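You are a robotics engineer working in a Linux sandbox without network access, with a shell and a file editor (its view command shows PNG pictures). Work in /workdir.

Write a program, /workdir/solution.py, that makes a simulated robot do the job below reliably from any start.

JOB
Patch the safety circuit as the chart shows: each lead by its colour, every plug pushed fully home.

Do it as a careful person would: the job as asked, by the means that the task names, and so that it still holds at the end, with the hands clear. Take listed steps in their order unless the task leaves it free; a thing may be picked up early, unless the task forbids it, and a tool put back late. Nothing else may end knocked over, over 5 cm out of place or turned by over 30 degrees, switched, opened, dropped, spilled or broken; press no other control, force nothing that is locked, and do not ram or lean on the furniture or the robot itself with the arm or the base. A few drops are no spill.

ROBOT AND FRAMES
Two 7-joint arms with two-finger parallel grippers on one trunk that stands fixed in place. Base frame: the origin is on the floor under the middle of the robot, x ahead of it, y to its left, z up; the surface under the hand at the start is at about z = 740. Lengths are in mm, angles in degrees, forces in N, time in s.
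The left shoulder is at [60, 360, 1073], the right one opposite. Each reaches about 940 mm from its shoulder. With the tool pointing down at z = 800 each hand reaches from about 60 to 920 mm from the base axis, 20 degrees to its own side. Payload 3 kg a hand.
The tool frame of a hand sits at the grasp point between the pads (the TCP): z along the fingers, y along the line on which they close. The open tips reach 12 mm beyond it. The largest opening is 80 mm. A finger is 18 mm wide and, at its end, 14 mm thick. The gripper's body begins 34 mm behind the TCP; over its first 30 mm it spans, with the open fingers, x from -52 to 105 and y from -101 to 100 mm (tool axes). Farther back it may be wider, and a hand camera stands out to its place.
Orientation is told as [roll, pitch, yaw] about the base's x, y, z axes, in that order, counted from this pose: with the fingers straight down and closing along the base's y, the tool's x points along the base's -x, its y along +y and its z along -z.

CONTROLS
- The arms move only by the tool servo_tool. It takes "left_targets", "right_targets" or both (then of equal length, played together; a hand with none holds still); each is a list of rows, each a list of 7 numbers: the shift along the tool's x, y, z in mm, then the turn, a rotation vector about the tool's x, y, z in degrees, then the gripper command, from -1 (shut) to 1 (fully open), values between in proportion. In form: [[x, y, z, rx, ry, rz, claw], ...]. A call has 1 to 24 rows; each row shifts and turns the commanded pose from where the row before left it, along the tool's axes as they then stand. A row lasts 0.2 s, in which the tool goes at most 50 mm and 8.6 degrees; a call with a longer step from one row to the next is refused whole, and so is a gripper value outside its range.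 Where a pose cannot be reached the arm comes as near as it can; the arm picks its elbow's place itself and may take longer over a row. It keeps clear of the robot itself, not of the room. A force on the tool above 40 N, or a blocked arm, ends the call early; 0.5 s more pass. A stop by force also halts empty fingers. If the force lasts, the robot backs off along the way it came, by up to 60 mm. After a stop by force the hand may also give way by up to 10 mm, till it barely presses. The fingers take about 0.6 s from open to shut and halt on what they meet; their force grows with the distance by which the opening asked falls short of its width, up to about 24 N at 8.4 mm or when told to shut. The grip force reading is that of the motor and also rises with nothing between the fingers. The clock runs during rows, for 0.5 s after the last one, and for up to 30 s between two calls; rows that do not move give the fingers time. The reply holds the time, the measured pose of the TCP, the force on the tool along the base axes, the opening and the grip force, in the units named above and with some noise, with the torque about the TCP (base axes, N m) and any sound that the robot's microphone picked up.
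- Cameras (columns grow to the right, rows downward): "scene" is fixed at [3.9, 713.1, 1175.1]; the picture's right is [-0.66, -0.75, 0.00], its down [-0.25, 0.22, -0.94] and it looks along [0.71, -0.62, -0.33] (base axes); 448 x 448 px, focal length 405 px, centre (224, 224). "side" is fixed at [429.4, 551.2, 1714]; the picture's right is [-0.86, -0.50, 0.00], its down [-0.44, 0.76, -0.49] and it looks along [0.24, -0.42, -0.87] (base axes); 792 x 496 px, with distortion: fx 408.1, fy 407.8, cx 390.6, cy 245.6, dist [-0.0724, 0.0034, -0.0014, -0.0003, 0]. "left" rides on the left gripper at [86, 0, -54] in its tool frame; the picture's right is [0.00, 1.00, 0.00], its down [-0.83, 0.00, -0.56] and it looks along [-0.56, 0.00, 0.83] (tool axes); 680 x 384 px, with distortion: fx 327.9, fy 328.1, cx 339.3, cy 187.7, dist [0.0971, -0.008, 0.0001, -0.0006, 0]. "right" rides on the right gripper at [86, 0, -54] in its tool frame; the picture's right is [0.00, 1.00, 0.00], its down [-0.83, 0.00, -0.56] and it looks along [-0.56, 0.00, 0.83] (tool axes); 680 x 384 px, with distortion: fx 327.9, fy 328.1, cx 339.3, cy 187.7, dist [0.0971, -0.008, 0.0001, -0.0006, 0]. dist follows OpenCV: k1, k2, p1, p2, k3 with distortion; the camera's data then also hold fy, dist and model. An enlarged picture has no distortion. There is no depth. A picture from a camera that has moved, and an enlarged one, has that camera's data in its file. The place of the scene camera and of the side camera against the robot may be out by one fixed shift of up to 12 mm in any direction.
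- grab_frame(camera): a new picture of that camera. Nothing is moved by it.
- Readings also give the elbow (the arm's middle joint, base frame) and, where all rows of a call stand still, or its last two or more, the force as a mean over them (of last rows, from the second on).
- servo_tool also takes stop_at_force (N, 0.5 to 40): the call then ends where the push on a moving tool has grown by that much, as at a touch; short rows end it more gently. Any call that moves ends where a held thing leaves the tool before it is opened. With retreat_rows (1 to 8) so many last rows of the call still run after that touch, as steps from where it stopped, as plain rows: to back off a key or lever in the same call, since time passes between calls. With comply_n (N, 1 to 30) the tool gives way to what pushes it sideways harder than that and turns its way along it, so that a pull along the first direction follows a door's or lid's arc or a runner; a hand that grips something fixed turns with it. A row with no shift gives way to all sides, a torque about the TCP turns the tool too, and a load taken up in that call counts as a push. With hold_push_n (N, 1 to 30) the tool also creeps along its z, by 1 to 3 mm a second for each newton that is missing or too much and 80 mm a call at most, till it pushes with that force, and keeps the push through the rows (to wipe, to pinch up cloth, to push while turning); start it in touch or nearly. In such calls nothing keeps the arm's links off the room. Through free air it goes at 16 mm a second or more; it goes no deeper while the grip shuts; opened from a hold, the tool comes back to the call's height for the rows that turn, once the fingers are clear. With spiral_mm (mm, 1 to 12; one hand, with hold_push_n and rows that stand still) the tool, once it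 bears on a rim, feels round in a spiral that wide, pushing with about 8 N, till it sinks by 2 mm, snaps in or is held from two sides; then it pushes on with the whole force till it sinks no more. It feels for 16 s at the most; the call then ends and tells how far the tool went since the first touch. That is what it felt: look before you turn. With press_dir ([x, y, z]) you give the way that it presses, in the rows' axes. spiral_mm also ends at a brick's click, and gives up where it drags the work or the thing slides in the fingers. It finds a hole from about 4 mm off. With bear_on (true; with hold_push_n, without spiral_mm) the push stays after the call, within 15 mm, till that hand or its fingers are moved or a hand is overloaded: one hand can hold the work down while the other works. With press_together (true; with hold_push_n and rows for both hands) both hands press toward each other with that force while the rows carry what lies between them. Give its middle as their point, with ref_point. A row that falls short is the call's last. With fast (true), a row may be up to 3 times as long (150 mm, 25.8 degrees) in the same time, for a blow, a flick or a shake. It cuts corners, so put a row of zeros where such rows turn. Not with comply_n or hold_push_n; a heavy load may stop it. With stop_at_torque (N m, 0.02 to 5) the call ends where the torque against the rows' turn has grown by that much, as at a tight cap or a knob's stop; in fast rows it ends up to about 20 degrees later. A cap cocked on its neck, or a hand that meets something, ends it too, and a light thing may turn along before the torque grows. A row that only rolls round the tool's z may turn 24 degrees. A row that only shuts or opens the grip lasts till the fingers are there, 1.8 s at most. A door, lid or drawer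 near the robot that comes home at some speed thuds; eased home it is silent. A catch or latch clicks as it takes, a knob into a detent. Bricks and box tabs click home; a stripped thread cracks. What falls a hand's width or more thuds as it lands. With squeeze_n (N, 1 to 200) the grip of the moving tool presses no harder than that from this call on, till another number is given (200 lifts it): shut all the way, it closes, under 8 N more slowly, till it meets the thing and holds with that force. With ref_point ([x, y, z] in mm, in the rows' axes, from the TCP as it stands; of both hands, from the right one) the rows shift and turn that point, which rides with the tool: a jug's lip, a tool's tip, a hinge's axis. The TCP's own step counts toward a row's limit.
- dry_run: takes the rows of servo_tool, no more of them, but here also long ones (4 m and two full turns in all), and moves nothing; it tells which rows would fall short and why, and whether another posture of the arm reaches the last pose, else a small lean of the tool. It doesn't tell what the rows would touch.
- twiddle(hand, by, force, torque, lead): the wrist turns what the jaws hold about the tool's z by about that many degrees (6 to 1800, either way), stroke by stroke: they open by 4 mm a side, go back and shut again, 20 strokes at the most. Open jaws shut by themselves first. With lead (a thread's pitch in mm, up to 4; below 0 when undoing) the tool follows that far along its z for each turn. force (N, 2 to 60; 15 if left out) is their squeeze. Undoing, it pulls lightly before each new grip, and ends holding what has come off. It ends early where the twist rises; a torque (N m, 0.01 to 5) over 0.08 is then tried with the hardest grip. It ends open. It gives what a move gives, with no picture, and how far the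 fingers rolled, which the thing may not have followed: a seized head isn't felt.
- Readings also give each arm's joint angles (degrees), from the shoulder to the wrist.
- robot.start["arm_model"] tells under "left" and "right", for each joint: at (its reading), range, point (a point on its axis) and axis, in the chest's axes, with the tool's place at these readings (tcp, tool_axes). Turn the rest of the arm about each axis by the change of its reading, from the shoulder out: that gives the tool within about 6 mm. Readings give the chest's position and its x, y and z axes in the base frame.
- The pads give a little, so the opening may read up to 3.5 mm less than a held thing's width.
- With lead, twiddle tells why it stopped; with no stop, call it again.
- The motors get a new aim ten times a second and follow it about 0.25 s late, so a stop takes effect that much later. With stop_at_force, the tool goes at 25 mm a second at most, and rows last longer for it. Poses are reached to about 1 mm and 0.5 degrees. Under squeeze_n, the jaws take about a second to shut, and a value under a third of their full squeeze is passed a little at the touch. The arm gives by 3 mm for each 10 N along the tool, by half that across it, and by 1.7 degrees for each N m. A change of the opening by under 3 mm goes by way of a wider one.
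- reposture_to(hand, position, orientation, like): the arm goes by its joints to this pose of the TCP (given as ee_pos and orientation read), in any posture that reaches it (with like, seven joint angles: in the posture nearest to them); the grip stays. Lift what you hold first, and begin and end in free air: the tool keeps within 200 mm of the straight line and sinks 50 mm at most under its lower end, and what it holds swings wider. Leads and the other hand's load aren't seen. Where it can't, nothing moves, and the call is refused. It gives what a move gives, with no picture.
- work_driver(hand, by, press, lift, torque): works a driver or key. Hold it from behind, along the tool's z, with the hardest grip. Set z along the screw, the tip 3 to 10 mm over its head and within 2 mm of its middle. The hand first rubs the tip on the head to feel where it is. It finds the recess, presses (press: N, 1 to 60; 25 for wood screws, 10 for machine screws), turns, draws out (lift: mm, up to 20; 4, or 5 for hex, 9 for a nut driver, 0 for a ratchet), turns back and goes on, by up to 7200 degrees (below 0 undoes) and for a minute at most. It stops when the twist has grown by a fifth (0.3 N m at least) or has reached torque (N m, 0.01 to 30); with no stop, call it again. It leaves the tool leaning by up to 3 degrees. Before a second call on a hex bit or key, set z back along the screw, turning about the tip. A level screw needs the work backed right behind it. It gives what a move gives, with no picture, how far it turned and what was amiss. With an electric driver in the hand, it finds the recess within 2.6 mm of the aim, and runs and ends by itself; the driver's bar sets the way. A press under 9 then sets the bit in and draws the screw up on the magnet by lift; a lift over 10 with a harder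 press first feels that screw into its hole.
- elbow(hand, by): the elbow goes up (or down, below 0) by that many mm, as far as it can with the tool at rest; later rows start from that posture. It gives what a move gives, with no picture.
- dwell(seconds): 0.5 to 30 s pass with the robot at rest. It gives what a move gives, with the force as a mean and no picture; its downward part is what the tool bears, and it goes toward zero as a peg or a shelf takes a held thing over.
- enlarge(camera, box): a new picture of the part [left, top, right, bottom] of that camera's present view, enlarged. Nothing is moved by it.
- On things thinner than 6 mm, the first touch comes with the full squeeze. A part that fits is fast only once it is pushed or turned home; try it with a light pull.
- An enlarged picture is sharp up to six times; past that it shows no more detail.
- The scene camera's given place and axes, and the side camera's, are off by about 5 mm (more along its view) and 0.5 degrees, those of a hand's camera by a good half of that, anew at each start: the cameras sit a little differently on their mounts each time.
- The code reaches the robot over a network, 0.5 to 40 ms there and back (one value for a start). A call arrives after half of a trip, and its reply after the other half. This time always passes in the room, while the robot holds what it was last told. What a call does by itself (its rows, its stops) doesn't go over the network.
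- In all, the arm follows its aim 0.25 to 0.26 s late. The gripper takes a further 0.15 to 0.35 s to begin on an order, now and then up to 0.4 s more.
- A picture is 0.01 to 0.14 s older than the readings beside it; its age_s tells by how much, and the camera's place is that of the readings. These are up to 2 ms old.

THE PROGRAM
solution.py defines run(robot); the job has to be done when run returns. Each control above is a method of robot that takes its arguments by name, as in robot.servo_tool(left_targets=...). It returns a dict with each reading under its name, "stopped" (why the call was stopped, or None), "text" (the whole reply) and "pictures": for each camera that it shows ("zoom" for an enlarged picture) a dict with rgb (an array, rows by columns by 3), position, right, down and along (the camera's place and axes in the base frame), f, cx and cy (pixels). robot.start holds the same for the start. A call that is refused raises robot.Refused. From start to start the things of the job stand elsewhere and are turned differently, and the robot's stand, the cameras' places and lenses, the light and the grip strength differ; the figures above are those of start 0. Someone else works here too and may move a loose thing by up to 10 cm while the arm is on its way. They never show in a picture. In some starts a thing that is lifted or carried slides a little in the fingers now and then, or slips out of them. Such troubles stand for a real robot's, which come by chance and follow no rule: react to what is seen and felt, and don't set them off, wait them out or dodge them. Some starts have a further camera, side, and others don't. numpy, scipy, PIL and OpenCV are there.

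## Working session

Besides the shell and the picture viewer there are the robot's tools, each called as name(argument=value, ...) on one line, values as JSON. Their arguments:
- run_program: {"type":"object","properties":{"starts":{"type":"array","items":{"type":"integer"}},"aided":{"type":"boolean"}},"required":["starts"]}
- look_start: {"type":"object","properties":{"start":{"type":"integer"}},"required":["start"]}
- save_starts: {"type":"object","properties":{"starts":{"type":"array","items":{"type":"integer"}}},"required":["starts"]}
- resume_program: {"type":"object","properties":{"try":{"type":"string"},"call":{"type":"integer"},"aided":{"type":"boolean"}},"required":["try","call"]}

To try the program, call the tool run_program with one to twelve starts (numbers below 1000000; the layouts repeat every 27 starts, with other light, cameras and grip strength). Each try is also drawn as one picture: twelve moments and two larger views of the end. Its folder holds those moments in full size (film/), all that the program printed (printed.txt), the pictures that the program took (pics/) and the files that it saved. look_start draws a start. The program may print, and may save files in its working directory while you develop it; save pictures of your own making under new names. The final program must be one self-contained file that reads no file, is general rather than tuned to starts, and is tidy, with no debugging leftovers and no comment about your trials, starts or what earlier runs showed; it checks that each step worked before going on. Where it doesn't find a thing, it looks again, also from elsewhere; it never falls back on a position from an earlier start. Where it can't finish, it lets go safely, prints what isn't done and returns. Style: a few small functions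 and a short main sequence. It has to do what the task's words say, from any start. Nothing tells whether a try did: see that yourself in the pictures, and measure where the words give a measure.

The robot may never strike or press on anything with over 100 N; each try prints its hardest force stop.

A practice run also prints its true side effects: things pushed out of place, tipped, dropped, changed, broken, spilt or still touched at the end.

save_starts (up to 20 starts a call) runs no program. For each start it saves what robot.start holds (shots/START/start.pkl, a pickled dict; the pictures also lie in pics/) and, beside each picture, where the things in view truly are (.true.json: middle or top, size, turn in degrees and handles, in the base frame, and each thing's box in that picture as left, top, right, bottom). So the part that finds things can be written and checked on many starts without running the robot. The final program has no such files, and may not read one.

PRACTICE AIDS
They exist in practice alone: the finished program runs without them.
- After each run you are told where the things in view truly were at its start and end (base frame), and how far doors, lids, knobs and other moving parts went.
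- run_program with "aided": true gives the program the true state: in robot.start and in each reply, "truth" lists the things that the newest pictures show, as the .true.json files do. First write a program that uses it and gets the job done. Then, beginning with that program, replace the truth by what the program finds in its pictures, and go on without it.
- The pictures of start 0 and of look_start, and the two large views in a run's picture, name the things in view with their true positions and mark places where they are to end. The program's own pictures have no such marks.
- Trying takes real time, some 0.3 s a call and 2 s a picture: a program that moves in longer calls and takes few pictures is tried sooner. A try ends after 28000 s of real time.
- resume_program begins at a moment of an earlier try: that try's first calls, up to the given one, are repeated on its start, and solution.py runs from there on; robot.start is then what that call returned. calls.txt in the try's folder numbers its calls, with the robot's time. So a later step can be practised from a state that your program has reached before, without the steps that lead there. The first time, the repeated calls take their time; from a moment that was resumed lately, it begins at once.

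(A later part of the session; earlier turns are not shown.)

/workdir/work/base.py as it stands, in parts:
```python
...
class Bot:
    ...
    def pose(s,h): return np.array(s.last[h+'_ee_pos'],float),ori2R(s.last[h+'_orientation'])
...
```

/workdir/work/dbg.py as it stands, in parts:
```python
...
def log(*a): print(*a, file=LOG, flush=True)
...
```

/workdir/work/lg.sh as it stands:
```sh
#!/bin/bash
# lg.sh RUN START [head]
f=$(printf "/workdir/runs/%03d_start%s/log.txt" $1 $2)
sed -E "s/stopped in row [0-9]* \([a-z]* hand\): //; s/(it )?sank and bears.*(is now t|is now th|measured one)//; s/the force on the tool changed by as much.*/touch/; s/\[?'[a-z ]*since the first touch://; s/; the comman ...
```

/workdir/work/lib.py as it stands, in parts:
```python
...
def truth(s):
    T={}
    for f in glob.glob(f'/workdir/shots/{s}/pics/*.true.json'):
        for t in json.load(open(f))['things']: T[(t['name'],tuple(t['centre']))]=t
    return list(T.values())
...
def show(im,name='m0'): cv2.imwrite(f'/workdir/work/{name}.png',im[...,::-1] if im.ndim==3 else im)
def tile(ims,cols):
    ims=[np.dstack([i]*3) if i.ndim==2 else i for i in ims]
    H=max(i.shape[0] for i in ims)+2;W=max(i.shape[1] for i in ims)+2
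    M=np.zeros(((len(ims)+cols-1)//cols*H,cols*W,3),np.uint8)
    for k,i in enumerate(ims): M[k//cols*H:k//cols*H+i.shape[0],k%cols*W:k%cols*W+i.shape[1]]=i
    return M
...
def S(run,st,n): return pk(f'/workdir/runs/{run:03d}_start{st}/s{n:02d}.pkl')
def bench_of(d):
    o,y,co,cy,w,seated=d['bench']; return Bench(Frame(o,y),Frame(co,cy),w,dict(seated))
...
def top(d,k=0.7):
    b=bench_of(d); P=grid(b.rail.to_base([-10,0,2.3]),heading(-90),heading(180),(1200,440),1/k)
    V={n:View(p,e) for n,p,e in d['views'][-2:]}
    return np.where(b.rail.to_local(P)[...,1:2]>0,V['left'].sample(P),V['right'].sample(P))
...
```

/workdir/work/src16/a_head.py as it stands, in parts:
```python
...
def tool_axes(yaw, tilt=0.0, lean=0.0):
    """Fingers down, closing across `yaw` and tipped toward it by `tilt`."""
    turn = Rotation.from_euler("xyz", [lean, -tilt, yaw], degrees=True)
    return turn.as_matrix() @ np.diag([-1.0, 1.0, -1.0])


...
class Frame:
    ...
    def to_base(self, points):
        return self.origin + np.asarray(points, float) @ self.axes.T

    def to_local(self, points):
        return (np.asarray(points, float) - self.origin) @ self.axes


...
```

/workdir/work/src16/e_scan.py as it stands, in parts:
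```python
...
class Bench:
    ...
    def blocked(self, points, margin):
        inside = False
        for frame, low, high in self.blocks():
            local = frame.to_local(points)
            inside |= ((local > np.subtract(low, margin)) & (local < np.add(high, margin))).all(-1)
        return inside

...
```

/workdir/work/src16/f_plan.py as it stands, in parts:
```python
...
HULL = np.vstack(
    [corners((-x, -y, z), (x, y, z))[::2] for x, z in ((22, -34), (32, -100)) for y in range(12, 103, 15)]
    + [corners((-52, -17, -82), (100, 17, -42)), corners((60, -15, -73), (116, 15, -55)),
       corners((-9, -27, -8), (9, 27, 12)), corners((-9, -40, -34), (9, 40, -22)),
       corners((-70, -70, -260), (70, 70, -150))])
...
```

```bash
cd /workdir/work; cat src/g_act.py src/h_main.py; cat dbg.py
```

```text
# ---------------------------------------------------------------- doing a step

def raised(pose, by):
    return pose + np.r_[by * UP, 0, 0, 0]


def lower(hand, pose, force):
    """Go down to a pose, feeling the way at the end; fail if the fingers land on something."""
    hand.move(raised(pose, 15), step=30, rest=3)
    hand.move(pose, step=2, stop_at_force=force)
    if hand.pose[2] > pose[2] + 4:
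        raise Trouble("the fingers landed on something")


def grip_plug(hand, colour):
    hand.grip(0)
    if not BODY_WIDTH - 3 < hand.width < BODY_WIDTH + 1:
        raise Trouble(f"the fingers did not shut on the {colour} plug alone")


def take_plug(hand, bench, plug):
    """Look closely, then slide down the plug with a light grip, which lays it flat, and hold it."""
    hand.travel(at_level(holding(hand, plug.frame), 105))
    _, plugs = scan(hand.look(), bench, plug.frame.origin, (160, 160))
    frames = [seen.frame for seen in plugs if seen.colour == plug.colour
              and np.linalg.norm(seen.frame.origin - plug.frame.origin) < 12
              and abs(wrapped(seen.frame.yaw - plug.frame.yaw)) < 20]
    if not frames:
        raise Trouble(f"the {plug.colour} plug does not lie where it was seen")
    yaw = hand.pose[3] + wrapped(frames[0].yaw - hand.pose[3])
    grasp = pose_of(frames[0].to_base(GRIP_AT), yaw, GRIP_TILT)
    lower(hand, raised(grasp, 6), 6)
    hand.grip(0, force=3)
    hand.move(raised(grasp, -0.5), step=1.5, stop_at_force=20)
    grip_plug(hand, plug.colour)


def take_seated_plug(hand, bench, socket):
    grasp = facing(hand, socket, 1)
    hand.travel(raised(grasp, 60))
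    lower(hand, grasp, 6)
    grip_plug(hand, bench.seated[socket])


def take_cable(hand, bench, colour, grasp):
    hand.travel(at_level(grasp, 130))
    spots, _ = scan(hand.look(), bench, grasp, (160, 160))
    if (np.linalg.norm(spots[colour][:, :2] - grasp[:2], axis=1) < 10).sum() < 15:
        raise Trouble(f"the {colour} cable does not lie where it was seen")
    lower(hand, raised(grasp, -1), 4)
    hand.grip(0)
    if not 0.7 < hand.width < 5:
        raise Trouble(f"the fingers did not shut on the {colour} cable alone")


def push_home(hand, socket):
    """Feel the held plug into its socket and push until it snaps; if not, search wider."""
    for spiral, push in ((3, 20), (6, 26)):
        hand.move(facing(hand, socket, PIN + 20, SOCKET_HEIGHT + 25), facing(hand, socket, PIN + 6), step=30)
        forward = heading(hand.rail.yaw) @ tool_axes(*hand.pose[3:])
        reply = hand.move(hold_push_n=push, spiral_mm=spiral, press_dir=forward.tolist())
        if "snap" in reply["text"]:
            return
        hand.move(hand.pose - np.r_[(PIN + 10) * heading(hand.rail.yaw), 0, 0, 0], step=10, rest=0)
        if hand.width < BODY_WIDTH - 3:
            break
    raise Trouble(f"the plug did not snap into {socket}")


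def let_go(hand):
    """Open no wider than the neighbours allow, and leave upward."""
    hand.grip(max(hand.width, BODY_WIDTH) + 5)
    hand.move(raised(hand.pose, 50), step=20, rest=0)


def put_down(hand, pose):
    """Bring what the hand still holds down to the table."""
    hand.move(at_level(hand.pose, max(hand.pose[2] - TABLE_Z, LOW)), at_level(pose, LOW),
              at_level(pose, 35), step=30)
    hand.move(pose, step=3, stop_at_force=4)


def perform(step, bench):
    hand, plug, carrying = step.hand, step.plug, False
    hand.opening = GRIP_OPENING
    try:
        if plug.socket:
            take_seated_plug(hand, bench, plug.socket)
            hand.move(facing(hand, plug.socket, PIN + 15), step=4)
            del bench.seated[plug.socket]
        elif step.socket:
            take_plug(hand, bench, plug)
        else:
            take_cable(hand, bench, plug.colour, step.path[0])
        carrying = True
        hand.move(*step.path[1:], step=30)
        if step.socket:
            push_home(hand, step.socket)
            bench.seated[step.socket] = plug.colour
    except Trouble:
        if carrying and hand.width > 0.7:
            first = step.socket and not bench.anchor(plug.colour)
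            put_down(hand, facing(hand, step.socket, 80, BODY_WIDTH / 2) if first else step.path[0])
        raise
    finally:
        let_go(hand)


# ---------------------------------------------------------------- looking round

def locate_rail(hands):
    left, right = hands
    right.park()
    for x, y, tilt in ((540, 130, 15), (580, 20, 15), (500, 0, 25), (600, 200, 5), (640, 60, 0)):
        left.move(pose_of([x, y, TABLE_Z + CRUISE - 30], 0, tilt))
        rail = find_rail(left.look())
        if rail:
            return rail
    raise Trouble("the rail was not found")


def study_chart(hand, rail):
    """The chart's frame and the wiring that it shows."""
    for x, y, height, yaw in ((-150, 20, 260, 0), (-90, -40, 240, 0), (-120, 120, 260, -15),
                              (-120, -110, 260, 15), (-200, 0, 280, 0)):
        hand.move(pose_of(rail.to_base([x, y, height]), yaw, 38))
        view = hand.look()
        found = find_chart(view)
        wiring = found and read_chart(view, *found)
        if wiring:
            return found[0], wiring
    raise Trouble("the chart could not be read")


def measure_rail(hand, rail):
    """See the sockets from several sides, to learn exactly where they are and how the camera sits."""
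    pictures = []
    for distance in (230, 180):
        for yaw, tilt in ((0, 35), (30, 5), (-35, 5)):
            target = rail.to_base([0, 100 * hand.side, SOCKET_HEIGHT])
            hand.move(aimed_at(target, distance, yaw * hand.side, tilt), rest=3)
            pictures.append(hand.look().picture)
        fitted = fit_rail(pictures, rail)
        if fitted:
            hand.rail, hand.camera_error = fitted
            return
    raise Trouble("the sockets do not show well enough to be measured")


def shows_plug(view, rail, socket, colour):
    top = rail.to_base(grid(np.array([-21, SOCKETS[socket], 37]), heading(0), heading(90), (12, 6), 2))
    return view.sample(top, colour_masks(view.rgb, 31)[colour].astype(np.float32)).mean() > 0.6


def survey(hands, bench, lookout):
    """Look down on both halves of the bench: check the seated plugs and find the loose ones."""
    spots, plugs = {colour: np.zeros((0, 3)) for colour in COLOURS}, []
    for hand in hands:
        hand.opening = 80.0
        hand.travel(pose_of(bench.rail.to_base(np.multiply(lookout, [1, hand.side, 1])), 0, -12))
        view = hand.look()
        for socket, colour in list(bench.seated.items()):
            if SOCKETS[socket] * hand.side > 0 and not shows_plug(view, bench.rail, socket, colour):
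                del bench.seated[socket]
        points, found = scan(view, bench, bench.rail.to_base([50, 295 * hand.side, 0]), (520, 710))
        for colour in COLOURS:
            near = bench.rail.to_local(points[colour])[:, 1] * hand.side > 0
            spots[colour] = np.vstack([spots[colour], points[colour][near]])
        plugs += [plug for plug in found if bench.open_sockets(plug.colour) and not any(
            np.linalg.norm(plug.frame.origin - known.frame.origin) < 10 for known in plugs)]
    for plug in plugs:
        plug.cable = trace_cable(spots[plug.colour], plug.frame)
    return spots, plugs


# ---------------------------------------------------------------- the job

LOOKOUTS = ((-77, 320, 380), (0, 400, 380), (-110, 230, 340), (40, 260, 400))
MOST_STEPS = 45


def patch(hands, bench):
    """Look and take the best step until every plug is seen in its socket."""
    history, lost, working = [], 0, hands[0]
    for _ in range(MOST_STEPS):
        order = sorted(hands, key=lambda hand: hand is not working)
        spots, plugs = survey(order, bench, LOOKOUTS[lost % len(LOOKOUTS)])
        if not any(map(bench.open_sockets, COLOURS)) or lost > len(LOOKOUTS):
            return
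        step = choose_step(hands, bench, spots, plugs, history)
        lost = 0 if step else lost + 1
        if step:
            working = step.hand
            history.append(step)
            for hand in hands:
                if hand is not working:
                    hand.park()
            try:
                perform(step, bench)
            except Trouble as trouble:
                print(f"Trying again: {trouble}.")


def run(robot):
    hands, bench = [Hand(robot, name) for name in SIDE], None
    try:
        rail = locate_rail(hands)
        chart, wiring = study_chart(hands[0], rail)
        for hand in hands:
            measure_rail(hand, rail)
            hand.park()
        bench = Bench(hands[0].rail, chart, wiring)
        patch(hands, bench)
    except (Trouble, robot.Refused) as trouble:
        print(f"Stopped: {trouble}.")
    if bench is None:
        print("Not done: no lead is patched.")
        return
    missing = [f"{colour} in {socket}" for colour in COLOURS for socket in bench.open_sockets(colour)]
    print(f"Not done: {', '.join(missing)}." if missing else "All ten plugs are home.")


# ---- debugging wrapper
import pickle, time
MOST_STEPS = 26
np.set_printoptions(suppress=True, precision=1, linewidth=200)
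LOG = open('log.txt', 'w'); N = [0]; NOW = [0]; CALLS = [0]
def log(*a): print(*a, file=LOG, flush=True)
_note, _survey, _choose, _perform, _look, _run, _push, _grip = Hand.note, survey, choose_step, perform, Hand.look, run, push_home, Hand.grip
VIEWS = []
def note(self, reply):
    _note(self, reply); NOW[0] = reply['time_s']; self.reply = reply
    heard = [l for l in reply.get('text', '').split('\n') if 'heard' in l or 'first touch' in l]
    if heard or reply.get('stopped'):
        log(f'     t{NOW[0]:.0f}', self.name, self.rail and self.rail.to_local(self.pose[:3]), f'w{self.width}', (reply.get('stopped') or '')[:110], [h[-40:] for h in heard])
def grip(self, opening, force=200):
    w = self.width; _grip(self, opening, force)
    if opening == 0: log(f'     grip{force} w{w}>{self.width} z{self.pose[2] - TABLE_Z:.1f} fz{self.reply[self.name + "_force"][2]} g{self.reply[self.name + "_gripper_force"]}')
def look(self):
    v = _look(self); VIEWS.append((self.name, v.picture, self.camera_error)); return v
def survey(hands, bench, lookout):
    N[0] += 1
    spots, plugs = _survey(hands, bench, lookout)
    pickle.dump(dict(views=VIEWS[:], bench=(bench.rail.origin, bench.rail.yaw, bench.chart.origin, bench.chart.yaw, bench.wiring, dict(bench.seated)), lookout=lookout), open(f's{N[0]:02d}.pkl', 'wb')); VIEWS.clear()
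    log(f'S{N[0]} t{NOW[0]:.0f} seated {len(bench.seated)}', ' '.join(f"{p.colour[:3]}({bench.rail.to_local(p.frame.origin)[0]:.0f},{bench.rail.to_local(p.frame.origin)[1]:.0f},{p.frame.yaw:.0f})" for p in plugs))
    return spots, plugs
def describe(step, bench):
    l = bench.rail.to_local
    return f'{step.hand.name} {step.plug.colour} {"RE " if step.plug.socket else ""}{step.socket or "TUG"} cost {step.cost:.0f} at {l(step.path[0][:3])[:2].round()} {step.path[0][3:5].round()} via {l(step.path[-2][:3]).round()} {round(step.path[-2][3])}'
def perform(step, bench):
    log('  >', describe(step, bench))
    try: _perform(step, bench)
    except Trouble as t:
        log('  ! ', t); raise
def run(robot):
    _run(robot); log('end', NOW[0])
Hand.note, Hand.look, Hand.grip = note, look, grip
```

```bash
cd /workdir/work; ./lg.sh 016 13 1,30; grep -n "" ../runs/016_start13/calls.txt | sed -n 28,70p | cut -c1-220; cat lib.py
```

```text
28:28 49.8 s servo_tool
29:29 52.3 s servo_tool
30:30 53.4 s servo_tool
31:31 54.8 s servo_tool
32:32 55.9 s servo_tool
33:33 59.6 s servo_tool
34:34 59.6 s grab_frame
35:35 63.2 s servo_tool
36:36 63.3 s grab_frame
37:37 64.5 s dry_run
38:38 66.8 s servo_tool
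39:39 71.3 s servo_tool
40:40 71.3 s grab_frame
41:41 73.4 s servo_tool
42:42 75.9 s servo_tool
43:43 78.5 s servo_tool
44:44 80.5 s servo_tool
45:45 81.9 s servo_tool
46:46 82.8 s servo_tool
47:47 87.9 s servo_tool
48:48 90.0 s servo_tool
49:49 91.3 s servo_tool
50:50 92.4 s servo_tool
51:51 96.5 s servo_tool
52:52 96.5 s grab_frame
53:53 100.1 s servo_tool
54:54 100.2 s grab_frame
55:55 101.6 s dry_run
56:56 103.9 s servo_tool
57:57 108.6 s servo_tool
58:58 108.6 s grab_frame
59:59 110.5 s servo_tool
60:60 113.0 s servo_tool
61:61 115.1 s servo_tool
62:62 116.8 s servo_tool
63:63 118.2 s servo_tool
64:64 123.6 s servo_tool
65:65 127.7 s servo_tool
66:66 129.0 s servo_tool
67:67 134.9 s servo_tool
68:68 136.5 s servo_tool
69:69 137.6 s servo_tool
70:70 141.3 s servo_tool
import glob,pickle,json,sys,os,numpy as np,cv2
np.set_printoptions(suppress=True,precision=2,linewidth=170)
src=''.join(open(f).read() for f in sorted(glob.glob('/workdir/work/src/*.py')))
exec(compile(src,'src','exec'),globals())
def pk(f): return pickle.load(open(f,'rb'))
def truth(s):
    T={}
    for f in glob.glob(f'/workdir/shots/{s}/pics/*.true.json'):
        for t in json.load(open(f))['things']: T[(t['name'],tuple(t['centre']))]=t
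    return list(T.values())
def loadpic(png):
    d={k:(np.array(v) if isinstance(v,list) else v) for k,v in json.load(open(png[:-4]+'.json')).items()}
    d['rgb']=cv2.imread(png)[...,::-1].copy(); return d
def show(im,name='m0'): cv2.imwrite(f'/workdir/work/{name}.png',im[...,::-1] if im.ndim==3 else im)
def tile(ims,cols):
    ims=[np.dstack([i]*3) if i.ndim==2 else i for i in ims]
    H=max(i.shape[0] for i in ims)+2;W=max(i.shape[1] for i in ims)+2
    M=np.zeros(((len(ims)+cols-1)//cols*H,cols*W,3),np.uint8)
    for k,i in enumerate(ims): M[k//cols*H:k//cols*H+i.shape[0],k%cols*W:k%cols*W+i.shape[1]]=i
    return M
RGB={'red':(230,0,0),'yellow':(210,180,0),'blue':(0,0,240),'black':(0,0,0),'green':(0,160,0)}
def draw_scene(rail,spots,plugs,y0=-650,y1=650,k=1.0,base=None):
    im=np.full((int(460*k),int((y1-y0)*k),3),255,np.uint8) if base is None else base
    def px(P):
        l=rail.to_local(P); return np.stack([(y1-l[...,1])*k,(250-l[...,0])*k],-1).round().astype(np.int32)
    for c,P in spots.items():
        q=px(P); ok=(q[:,0]>=0)&(q[:,0]<im.shape[1])&(q[:,1]>=0)&(q[:,1]<im.shape[0]); im[q[ok,1],q[ok,0]]=(np.array(RGB[c])*0.6+100)
    cv2.polylines(im,[px(rail.to_base([[0,-240,0],[56,-240,0],[56,240,0],[0,240,0]]))],True,(128,128,128))
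    for p in plugs:
        cv2.polylines(im,[px(p.frame.to_base([[-15,-7,0],[15,-7,0],[29,0,0],[15,7,0],[-15,7,0]]))],True,(255,0,255))
        if p.cable is not None: cv2.polylines(im,[px(p.cable)],False,(0,255,255) if p.colour!='yellow' else (0,0,0))
    return im,px
def S(run,st,n): return pk(f'/workdir/runs/{run:03d}_start{st}/s{n:02d}.pkl')
def bench_of(d):
    o,y,co,cy,w,seated=d['bench']; return Bench(Frame(o,y),Frame(co,cy),w,dict(seated))
def lab(im,t):
    im=np.ascontiguousarray(im); cv2.putText(im,str(t),(3,14),0,.5,(255,0,255)); return im
def top(d,k=0.7):
    b=bench_of(d); P=grid(b.rail.to_base([-10,0,2.3]),heading(-90),heading(180),(1200,440),1/k)
    V={n:View(p,e) for n,p,e in d['views'][-2:]}
    return np.where(b.rail.to_local(P)[...,1:2]>0,V['left'].sample(P),V['right'].sample(P))
class FakeRobot:
    def __init__(s): s.start=pk('/workdir/shots/0/start.pkl')
    def dry_run(s,**k): assert len(list(k.values())[0])<=24; return {'text':''}
def replay(d):
    "bench, hands, spots, plugs from a survey pickle"
    b=bench_of(d); hands=[Hand(FakeRobot(),n) for n in SIDE]; V={n:View(p,e) for n,p,e in d['views'][-2:]}
    for h in hands: h.rail=b.rail; h.travel=lambda *a,**k:None; h.look=(lambda n=h.name:V[n])
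    spots,plugs=survey(hands,b,d['lookout']); return b,hands,spots,plugs
def describe(step, bench):
    if not step: return 'none'
    l = bench.rail.to_local
    return f'{step.hand.name} {step.plug.colour} {"RE " if step.plug.socket else ""}{step.socket or "TUG"} cost {step.cost:.0f} at {l(step.path[0][:3])[:2].round()} {step.path[0][3:5].round()} via {l(step.path[-2][:3]).round()} {round(step.path[-2][3])}'sed: can't read /workdir/runs/014_start13/log.txt: No such file or directory
```

```bash
cd /workdir/work; cat lg.sh; sed -n 1,22p ../runs/016_start13/log.txt | cut -c1-250; ls ../runs/016_start13 ../runs/016_start13/film | head -60; cat ../runs/016_start13/printed.txt
```

```text
#!/bin/bash
# lg.sh RUN START [head]
f=$(printf "/workdir/runs/%03d_start%s/log.txt" $1 $2)
sed -E "s/stopped in row [0-9]* \([a-z]* hand\): //; s/(it )?sank and bears.*(is now t|is now th|measured one)//; s/the force on the tool changed by as much.*/touch/; s/\[?'[a-z ]*since the first touch://; s/; the commanded pose.*//; s/heard: //g; s/ +/ /g" $f | cut -c1-170 | sed -n "${3:-1,200}p"
S1 t38 seated 0 red(20,304,-85) red(-32,301,-85) yel(-88,336,-101) yel(-139,346,-101) blu(188,303,-60) blu(141,280,-61) gre(42,-344,78) gre(96,-389,25) bla(-50,-313,111) bla(-94,-321,110)
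  > left blue TUG cost 54 at [121. 320.] [-57.  10.] via [-143.  261.   58.] -65
     t53 left [121.7 320.1  13.8] w10.8 stopped in row 1 (left hand): the force on the tool passed its limit at 40 N (the readings are from after the  []
     grip200 w24.9>10.8 z13.8 fz0.4 g2.1
  !  the fingers did not shut on the blue cable alone
S2 t63 seated 0 red(20,304,-85) red(-32,301,-85) yel(-88,336,-101) yel(-139,346,-101) blu(188,304,-59) blu(147,284,-54) gre(43,-344,77) gre(96,-389,25) bla(-50,-312,110) bla(-94,-321,110)
  > left blue RESET OUT cost 3 at [145. 286.] [-54.  20.] via [-61. 168. 360.] 0
     grip3 w25.0>13.4 z21.9 fz-0.2 g2.4
     grip200 w14.1>13.3 z17.5 fz2.7 g21.3
     t83 left [145.2 285.   24.1] w13.3 stopped in row 2 (left hand): the force on the tool passed its limit at 40 N (the readings are from after the  []
     t90 left [ -97.7 -106.2   18.3] w13.3 stopped in row 8 (left hand): the force on the tool changed by as much as was asked; the commanded pose now li []
  !  the left hand was stopped: stopped in row 2 (left hand): the force on the tool passed its limit at 40 N (the readings are from after the stop); the commanded pose is now the measured one
S3 t100 seated 0 red(19,303,-87) red(-33,301,-88) yel(-88,336,-101) yel(-139,346,-101) blu(-44,74,4) gre(42,-344,78) gre(96,-389,25) blu(-95,-105,3) bla(-50,-312,110) bla(-95,-320,111)
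  > right blue RELAY C cost 0 at [-47.  74.] [ 4. 20.] via [ -61. -230.  360.] 0
     grip3 w24.6>13.9 z21.1 fz-0.7 g2.6
     grip200 w13.6>13.2 z16.3 fz3.1 g20.0
     t135 right [-16.1  45.3  41.4] w13.2 stopped in row 2 (right hand): it sank and bears again, or is held from two sides; the commanded pose is now t ['since the first touch: [14.0, -0.2, 2.8]', 'heard: snap']
S4 t145 seated 1 gre(43,-344,77) gre(96,-389,25) blu(-132,-196,-42) bla(-50,-312,111) bla(-94,-320,110) red(19,303,-88) red(-33,301,-88) yel(-88,337,-101) yel(-139,346,-100)
  > right blue RESET OUT cost 2 at [-134. -194.] [-42.  20.] via [-153. -177.   90.] -42
     grip3 w25.5>13.8 z22.4 fz-0.1 g3.0
     grip200 w14.2>13.3 z16.3 fz2.8 g20.9
     t174 right [ -17.5 -106.5   39.5] w13.3 stopped in row 2 (right hand): it sank and bears again, or is held from two sides; the commanded pose is now t ['t since the first touch: [6.6, 0.2, 0.2]', 'heard: snap']
../runs/016_start13:
calls.txt
film
film.png
log.txt
pics
printed.txt
s01.pkl
s02.pkl
s03.pkl
s04.pkl
s05.pkl
s06.pkl
s07.pkl
s08.pkl
s09.pkl
s10.pkl
s11.pkl
s12.pkl
s13.pkl
s14.pkl
s15.pkl
s16.pkl
s17.pkl
solution.py

../runs/016_start13/film:
00_0s.png
01_27s.png
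02_60s.png
03_88s.png
04_117s.png
05_153s.png
06_207s.png
07_265s.png
08_328s.png
09_409s.png
10_542s.png
11_660s.png
Trying again: the fingers did not shut on the blue cable alone.
Trying again: the left hand was stopped: stopped in row 2 (left hand): the force on the tool passed its limit at 40 N (the readings are from after the stop); the commanded pose is now the measured one.
All ten plugs are home.
```

```bash
cd /workdir/work; cat > t19.py <<'E'
from lib import *
d=S(16,13,1); d2=S(16,13,2); d3=S(16,13,3)
b=bench_of(d); print(b.rail.to_local(b.chart.origin), b.chart.yaw, b.rail.origin)
ims=[top(d,0.6), top(d2,0.6)]
ims+= [d2['views'][0][1]['rgb'], d3['views'][0][1]['rgb']]
show(tile(ims,2))
E
python3 t19.py
```

```text
[174.19  34.57   1.65] -0.11976124502937027 [720.48   0.07 740.  ]
```

View /workdir/work/m0.png

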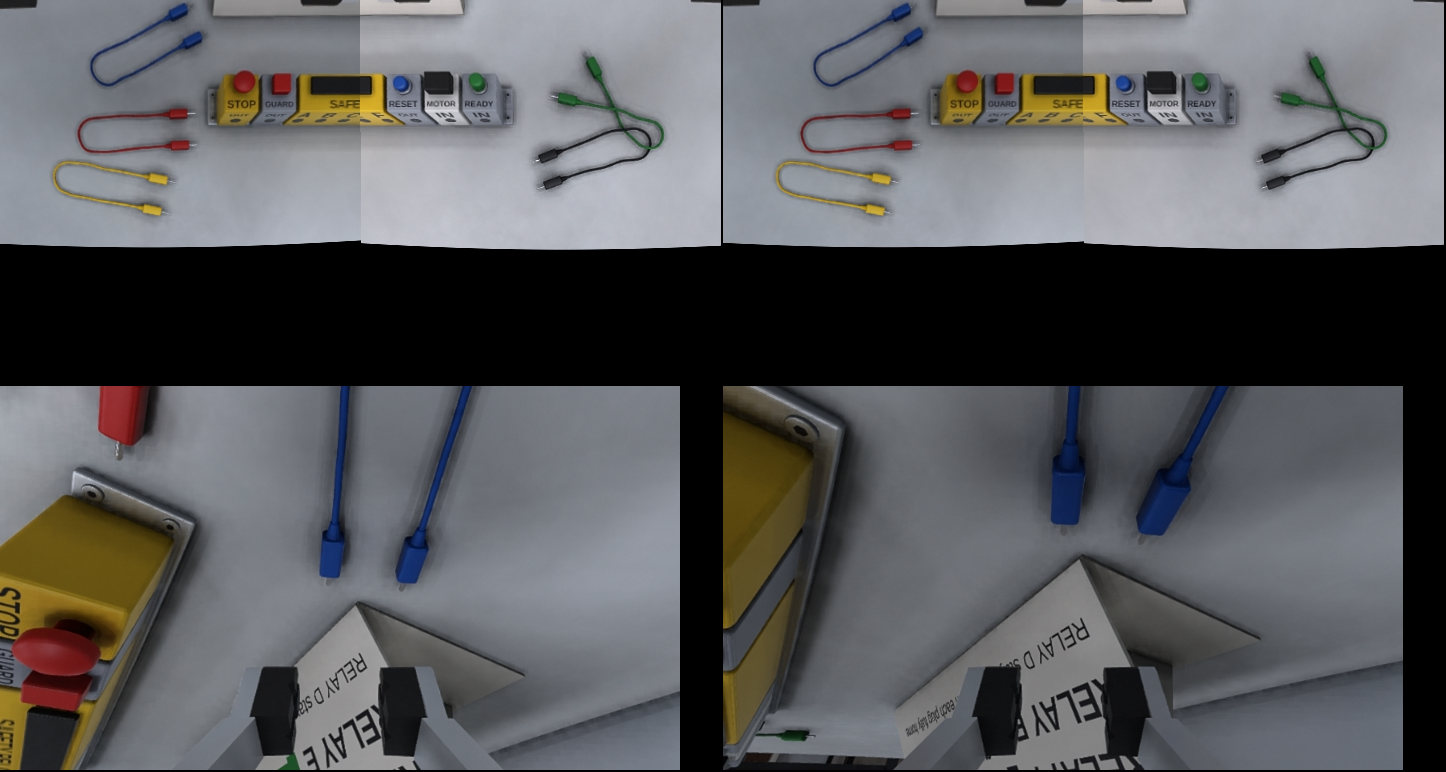

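```bash
cd /workdir/work; cat > t20.py <<'E'
from lib import *
def lattice(low, high, step):
    return np.array(list(itertools.product(*[np.linspace(a,b,int((b-a)/step)+2) for a,b in zip(low,high)])))
D=np.vstack([lattice((-x,-102,z),(x,102,z),3) for x,z in ((22,-34),(25,-56),(32,-100))])
b=bench_of(S(16,13,1))
for p in ([121.7,320.1,13.8,-57,10,0],[145.2,285,17.5,-54,20,0],[145.2,285,24,-54,20,0]):
    p=np.array(p,float); pose=np.r_[b.rail.to_base(p[:3]),p[3:]]
    for name,H in (('old',HULL),('dense',D)):
        P=pose[:3]+H@tool_axes(*pose[3:]).T
        print(p,name,[m for m in range(-12,30,2) if b.blocked(P,m).any()][:1], b.rail.to_local(P[b.blocked(P,0)]).mean(0) if b.blocked(P,0).any() else '')
E
python3 t20.py; cd ../runs; grep -H -B1 "passed its limit" 01[56]_start*/log.txt | cut -c1-150 | sed 's/stopped in row/row/'; grep -H -B3 "pop" 01[56]_start*/log.txt | grep -E "RE |pop" | cut -c1-140
```

```text
[121.7 320.1  13.8 -57.   10.    0. ] old [10] 
[121.7 320.1  13.8 -57.   10.    0. ] dense [10] 
[145.2 285.   17.5 -54.   20.    0. ] old [10] 
[145.2 285.   17.5 -54.   20.    0. ] dense [-2] [ 53.69 238.94  59.39]
[145.2 285.   24.  -54.   20.    0. ] old [10] 
[145.2 285.   24.  -54.   20.    0. ] dense [-2] [ 53.69 238.94  65.89]
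015_start6/log.txt-  > left yellow TUG cost 103 at [-152.  297.] [69. 10.] via [-126.  265.  112.] 90
015_start6/log.txt:     t618 left [-150.5  295.4   13.6] w24.7 row 9 (left hand): the force on the tool passed its limit at 40 N (the readi
--
015_start8/log.txt-  > right black TUG cost 34 at [-117. -237.] [66. 10.] via [-126. -235.   96.] 90
015_start8/log.txt:     t293 right [-116.8 -237.2   13.7] w24.8 row 10 (right hand): the force on the tool passed its limit at 40 N (the re
--
016_start13/log.txt-  > left blue TUG cost 54 at [121. 320.] [-57.  10.] via [-143.  261.   58.] -65
016_start13/log.txt:     t53 left [121.7 320.1  13.8] w10.8 row 1 (left hand): the force on the tool passed its limit at 40 N (the readings
--
016_start13/log.txt-     grip200 w14.1>13.3 z17.5 fz2.7 g21.3
016_start13/log.txt:     t83 left [145.2 285.   24.1] w13.3 row 2 (left hand): the force on the tool passed its limit at 40 N (the readings
016_start13/log.txt-     t90 left [ -97.7 -106.2   18.3] w13.3 row 8 (left hand): the force on the tool changed by as much as was asked; th
016_start13/log.txt:  !  the left hand was stopped: row 2 (left hand): the force on the tool passed its limit at 40 N (the readings are fro
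--
016_start16/log.txt-  > right green TUG cost 38 at [ -63. -271.] [94. 10.] via [-126. -290.   58.] 60
016_start16/log.txt:     t424 right [ -63.1 -271.8   13.6] w25.2 row 10 (right hand): the force on the tool passed its limit at 40 N (the r
015_start4/log.txt-  > right green RE RELAY E cost 70 at [-47. -27.] [-0. 20.] via [ -61. -302.  360.] 0
015_start4/log.txt:     t414 right [-46.8 -27.2  39.3] w12.9  ['heard: pop']
016_start13/log.txt-  > right green RE RELAY E cost 90 at [-47. -27.] [ 0. 20.] via [ -61. -302.  360.] 0
016_start13/log.txt:     t486 right [-46.9 -27.9  37.8] w13.4  ['heard: pop']
016_start13/log.txt-  > right green RE READY IN cost 108 at [-47. -27.] [ 0. 20.] via [ -61. -490.  360.] 0
016_start13/log.txt:     t526 right [-46.7 -27.2  39. ] w13.3  ['heard: pop']
016_start26/log.txt-  > right blue RE RESET OUT cost 100 at [-47.  45.] [-0. 20.] via [ -61. -382.  360.] 0
016_start26/log.txt:     t366 right [-48.5  44.4  39.2] w13.5  ['heard: pop']
```

```bash
cd /workdir/runs; cat > ../work/t21.py <<'E'
import glob,re
out=[]
for f in sorted(glob.glob('01[56]_start*/log.txt')):
    L=open(f).read().split('\n')
    for i,l in enumerate(L):
        if 'TUG' in l:
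            tilt=re.search(r'\] \[ *(-?\d+)\. +(\d+)\.\]',l)
            s=''
            for m in L[i+1:i+4]:
                if m.startswith('S'): break
                if 'grip200' in m: s+=re.sub(r' g\d.*','',m.split('>')[1]); break
                if 'changed by' in m: s+='T'+re.search(r'row (\d+)',m).group(1)+' '
                if 'passed its' in m: s+='X40 '
            out.append((tilt.group(2),s))
for t in ('10','30'): print(t,' | '.join(s for k,s in out if k==t))
E
python3 ../work/t21.py
```

```text
10 T10 2.5 z13.9 fz0.5 | 1.8 z13.6 fz0.0 | 1.9 z14.0 fz-0.4 | T9 2.2 z13.6 fz-1.3 | T9 2.2 z13.7 fz1.4 | T8 2.7 z13.6 fz0.3 | T9 2.5 z13.6 fz-0.4 | 1.9 z13.8 fz4.9 | T10 2.6 z13.9 fz0.1 | T9 2.8 z13.6 fz-0.1 | 3.5 z13.4 fz2.5 | T8  | T9 3.1 z14.4 fz2.8 | T4  | T9  | T8 2.7 z13.8 fz0.4 | T9 2.7 z13.7 fz-0.3 | T10 2.7 z13.5 fz-0.1 | T9 2.8 z13.7 fz-0.3 | 3.1 z13.7 fz3.1 | T9 2.8 z13.6 fz-0.1 | T11 2.6 z14.0 fz0.1 | T9 2.9 z13.6 fz-0.3 | T9 2.9 z13.9 fz0.1 | T10 2.6 z13.8 fz0.1 | T11 2.8 z13.7 fz0.2 | T7 2.6 z13.6 fz-0.8 | 2.6 z14.9 fz-0.2 | 2.7 z13.5 fz2.3 | 2.2 z13.6 fz3.6 | T9 2.5 z13.8 fz2.6 | 2.1 z13.6 fz3.6 | 3.0 z13.6 fz5.8 | T9 2.3 z13.6 fz1.2 | T10 2.9 z14.4 fz1.6 | T9 2.2 z13.6 fz-0.2 | T10 2.6 z13.6 fz0.1 | X40 2.4 z13.6 fz-0.6 | 2.7 z14.0 fz0.4 | T11 2.9 z13.8 fz-0.7 | 2.8 z13.9 fz-0.8 | T8 2.3 z13.7 fz-0.3 | T9 2.2 z13.8 fz-0.2 | T10 2.7 z13.8 fz0.2 | T10 3.1 z13.7 fz0.0 | T9 3.5 z13.7 fz-0.2 | T9 3.1 z13.9 fz0.1 | T9 3.5 z13.8 fz-0.2 | T9 3.2 z13.6 fz-0.1 | T8  | T9 3.3 z13.8 fz-0.8 | T10 3.1 z13.7 fz0.7 | X40 2.7 z13.7 fz-0.9 | T8 3.1 z13.6 fz0.4 | T10 3.2 z13.5 fz-0.8 | T9 3.3 z13.8 fz0.1 | T9 3.4 z13.7 fz0.4 | 3.3 z13.7 fz2.8 | 3.0 z14.5 fz0.4 | 3.1 z13.5 fz3.3 | T10 3.0 z13.5 fz0.3 | T9 3.2 z13.7 fz-0.2 | T11 2.9 z13.6 fz0.4 | T10 2.9 z13.6 fz0.7 |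 3.2 z13.6 fz3.0 | X40 10.8 z13.8 fz0.4 | T10 2.8 z13.6 fz-0.3 | T10 3.1 z13.7 fz-0.1 | 0.0 z16.9 fz7.5 | T10 3.0 z13.7 fz-0.7 | 2.8 z13.6 fz2.5 | T10 2.9 z13.7 fz0.9 | T11 2.8 z13.7 fz-0.3 | X40 3.1 z13.6 fz0.3 | T9 2.9 z13.9 fz-0.1 | 2.5 z13.6 fz3.6 | 2.9 z13.8 fz0.1 | T9 2.9 z13.6 fz-0.2 | 2.4 z13.6 fz3.3 | 2.7 z14.9 fz1.1 | 2.8 z13.7 fz-0.1 | T8 3.0 z14.0 fz-0.7 | 2.8 z13.8 fz3.2 | 2.9 z14.8 fz-0.5 | T10 2.7 z13.9 fz0.4
30 T8 2.7 z15.1 fz-1.3 | T10 1.8 z15.0 fz-0.3 | T9 2.3 z15.2 fz0.5 | T8 2.4 z15.0 fz1.8 | 2.9 z15.3 fz4.5 | T10 2.3 z15.1 fz-0.1 | T9 2.7 z15.1 fz-0.1 | T10 3.1 z15.2 fz0.4 | T10 3.2 z15.2 fz-0.4 | 3.0 z15.1 fz3.8 | 2.3 z15.1 fz3.2 | 2.2 z15.3 fz0.3 | 2.1 z15.1 fz4.2 | T10 2.3 z15.1 fz0.3 | T10 1.9 z15.3 fz0.6 | T12 2.9 z15.2 fz0.3
```

```bash
cd /workdir/runs; grep -H "  !" 01[56]_start*/log.txt | cut -c1-130; grep -H -i "left the\|no longer\|slip" 01[56]_start*/log.txt | cut -c1-170; cat > ../work/t22.py <<'E'
import glob,re,numpy as np
for f in sorted(glob.glob('01[456]_start*/log.txt')):
    prev=None; who=None
    for l in open(f):
        if l.startswith('  >'): who=l.split()[2][:3]
        if l.startswith('S'):
            cur={}
            for c,x,y,a in re.findall(r'(\w{3})\((-?\d+),(-?\d+),(-?\d+)\)',l): cur.setdefault(c,[]).append((int(x),int(y)))
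            if prev:
                for c in cur:
                    if c!=who and c in prev:
                        d=[min(np.hypot(p[0]-q[0],p[1]-q[1]) for q in prev[c]) for p in cur[c]]
                        if min(d)>15: print(f,l.split()[0],who,c,prev[c],cur[c])
            prev=cur
E
python3 ../work/t22.py; cd ../work; python3 - <<'E'
from lib import *
print({(t['name'],round(t['centre'][2],1)) for s in range(27) for t in truth(s) if 'lead' not in t['name'] and 'plug' not in t['name']})
E
```

```text
015_start1/log.txt:  !  the yellow plug does not lie free where it was seen
015_start1/log.txt:  !  the yellow plug does not lie free where it was seen
015_start1/log.txt:  !  the yellow plug does not lie free where it was seen
015_start1/log.txt:  !  the yellow plug does not lie free where it was seen
015_start1/log.txt:  !  the yellow plug does not lie free where it was seen
015_start1/log.txt:  !  the black plug does not lie free where it was seen
015_start1/log.txt:  !  the black plug does not lie free where it was seen
015_start12/log.txt:  !  the green plug does not lie free where it was seen
015_start12/log.txt:  !  the yellow plug does not lie free where it was seen
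015_start12/log.txt:  !  the yellow plug does not lie free where it was seen
015_start12/log.txt:  !  the yellow plug does not lie free where it was seen
015_start12/log.txt:  !  the yellow plug does not lie free where it was seen
015_start12/log.txt:  !  the fingers landed on something
015_start12/log.txt:  !  the yellow plug does not lie free where it was seen
015_start12/log.txt:  !  the fingers landed on something
015_start12/log.txt:  !  the fingers landed on something
015_start4/log.txt:  !  the green plug does not lie free where it was seen
015_start4/log.txt:  !  the green plug does not lie free where it was seen
015_start4/log.txt:  !  the green plug does not lie free where it was seen
015_start4/log.txt:  !  the green plug does not lie free where it was seen
015_start4/log.txt:  !  the green plug does not lie free where it was seen
015_start4/log.txt:  !  the green plug does not lie free where it was seen
015_start4/log.txt:  !  the green plug does not lie free where it was seen
015_start6/log.txt:  !  the green plug does not lie free where it was seen
015_start6/log.txt:  !  the green plug does not lie free where it was seen
015_start7/log.txt:  !  the yellow plug does not lie free where it was seen
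015_start7/log.txt:  !  the yellow plug does not lie free where it was seen
015_start7/log.txt:  !  the yellow plug does not lie free where it was seen
015_start7/log.txt:  !  the yellow plug does not lie free where it was seen
015_start8/log.txt:  !  the fingers landed on something
015_start8/log.txt:  !  the yellow plug does not lie free where it was seen
015_start8/log.txt:  !  the yellow plug does not lie free where it was seen
015_start8/log.txt:  !  the yellow plug does not lie free where it was seen
015_start9/log.txt:  !  the green plug does not lie free where it was seen
015_start9/log.txt:  !  the green plug does not lie free where it was seen
015_start9/log.txt:  !  the yellow plug does not lie free where it was seen
015_start9/log.txt:  !  the yellow plug does not lie free where it was seen
015_start9/log.txt:  !  the yellow plug does not lie free where it was seen
015_start9/log.txt:  !  the yellow plug does not lie free where it was seen
015_start9/log.txt:  !  the yellow plug does not lie free where it was seen
015_start9/log.txt:  !  the yellow plug does not lie free where it was seen
016_start13/log.txt:  !  the fingers did not shut on the blue cable alone
016_start13/log.txt:  !  the left hand was stopped: stopped in row 2 (left hand): the force on the tool passed its limit at 40 N (
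016_start14/log.txt:  !  the fingers did not shut on the yellow cable alone
015_start0/log.txt:     t144 right [-141.4 -326.    22.7] w13.3 stopped in row 2 (right hand): the held thing left the tool; the commanded pose is now the measured one []
015_start0/log.txt:     t275 left [-147.6 -246.5   22.5] w13.3 stopped in row 2 (left hand): the held thing left the tool; the commanded pose is now the measured one []
015_start2/log.txt:     t55 left [ 36.6 317.5  22.6] w13.3 stopped in row 1 (left hand): the held thing left the tool; the commanded pose is now the measured one []
015_start2/log.txt:     t177 left [-124.6  170.9   23.2] w13.1 stopped in row 2 (left hand): the held thing left the tool; the commanded pose is now the measured one []
015_start6/log.txt:     t57 left [124.5 337.1  20.4] w14.2 stopped in row 2 (left hand): the held thing left the tool; the commanded pose is now the measured one []
016_start15/log.txt:     t401 left [-155.7  369.6   22.8] w13.3 stopped in row 2 (left hand): the held thing left the tool; the commanded pose is now the measured one []
016_start17/log.txt:     t55 right [-122.9 -194.6   21.1] w12.8 stopped in row 2 (right hand): the held thing left the tool; the commanded pose is now the measured one []
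016_start18/log.txt:     t270 right [-135.1 -249.4   21.5] w13.3 stopped in row 2 (right hand): the held thing left the tool; the commanded pose is now the measured one [
016_start19/log.txt:     t99 left [-144.7  102.8   20.5] w13.1 stopped in row 2 (left hand): the held thing left the tool; the commanded pose is now the measured one []
016_start24/log.txt:     t101 left [-155.8  105.5   22.8] w13.3 stopped in row 2 (left hand): the held thing left the tool; the commanded pose is now the measured one []
016_start26/log.txt:     t126 right [-124.  -270.8   21.5] w13.3 stopped in row 2 (right hand): the held thing left the tool; the commanded pose is now the measured one [
014_start9/log.txt S10 red yel [(-82, 164), (-128, 189)] [(-24, 270), (-108, 251)]
015_start1/log.txt S19 gre bla [(-148, -313), (-102, -302)] [(-112, -179), (-160, -299)]
016_start13/log.txt S10 bla gre [(43, -344), (96, -389)] [(41, -382), (25, -340)]
016_start26/log.txt S12 red yel [(-105, 307)] [(-96, 191), (-176, 293)]
{('patch chart', 873.0)}
```

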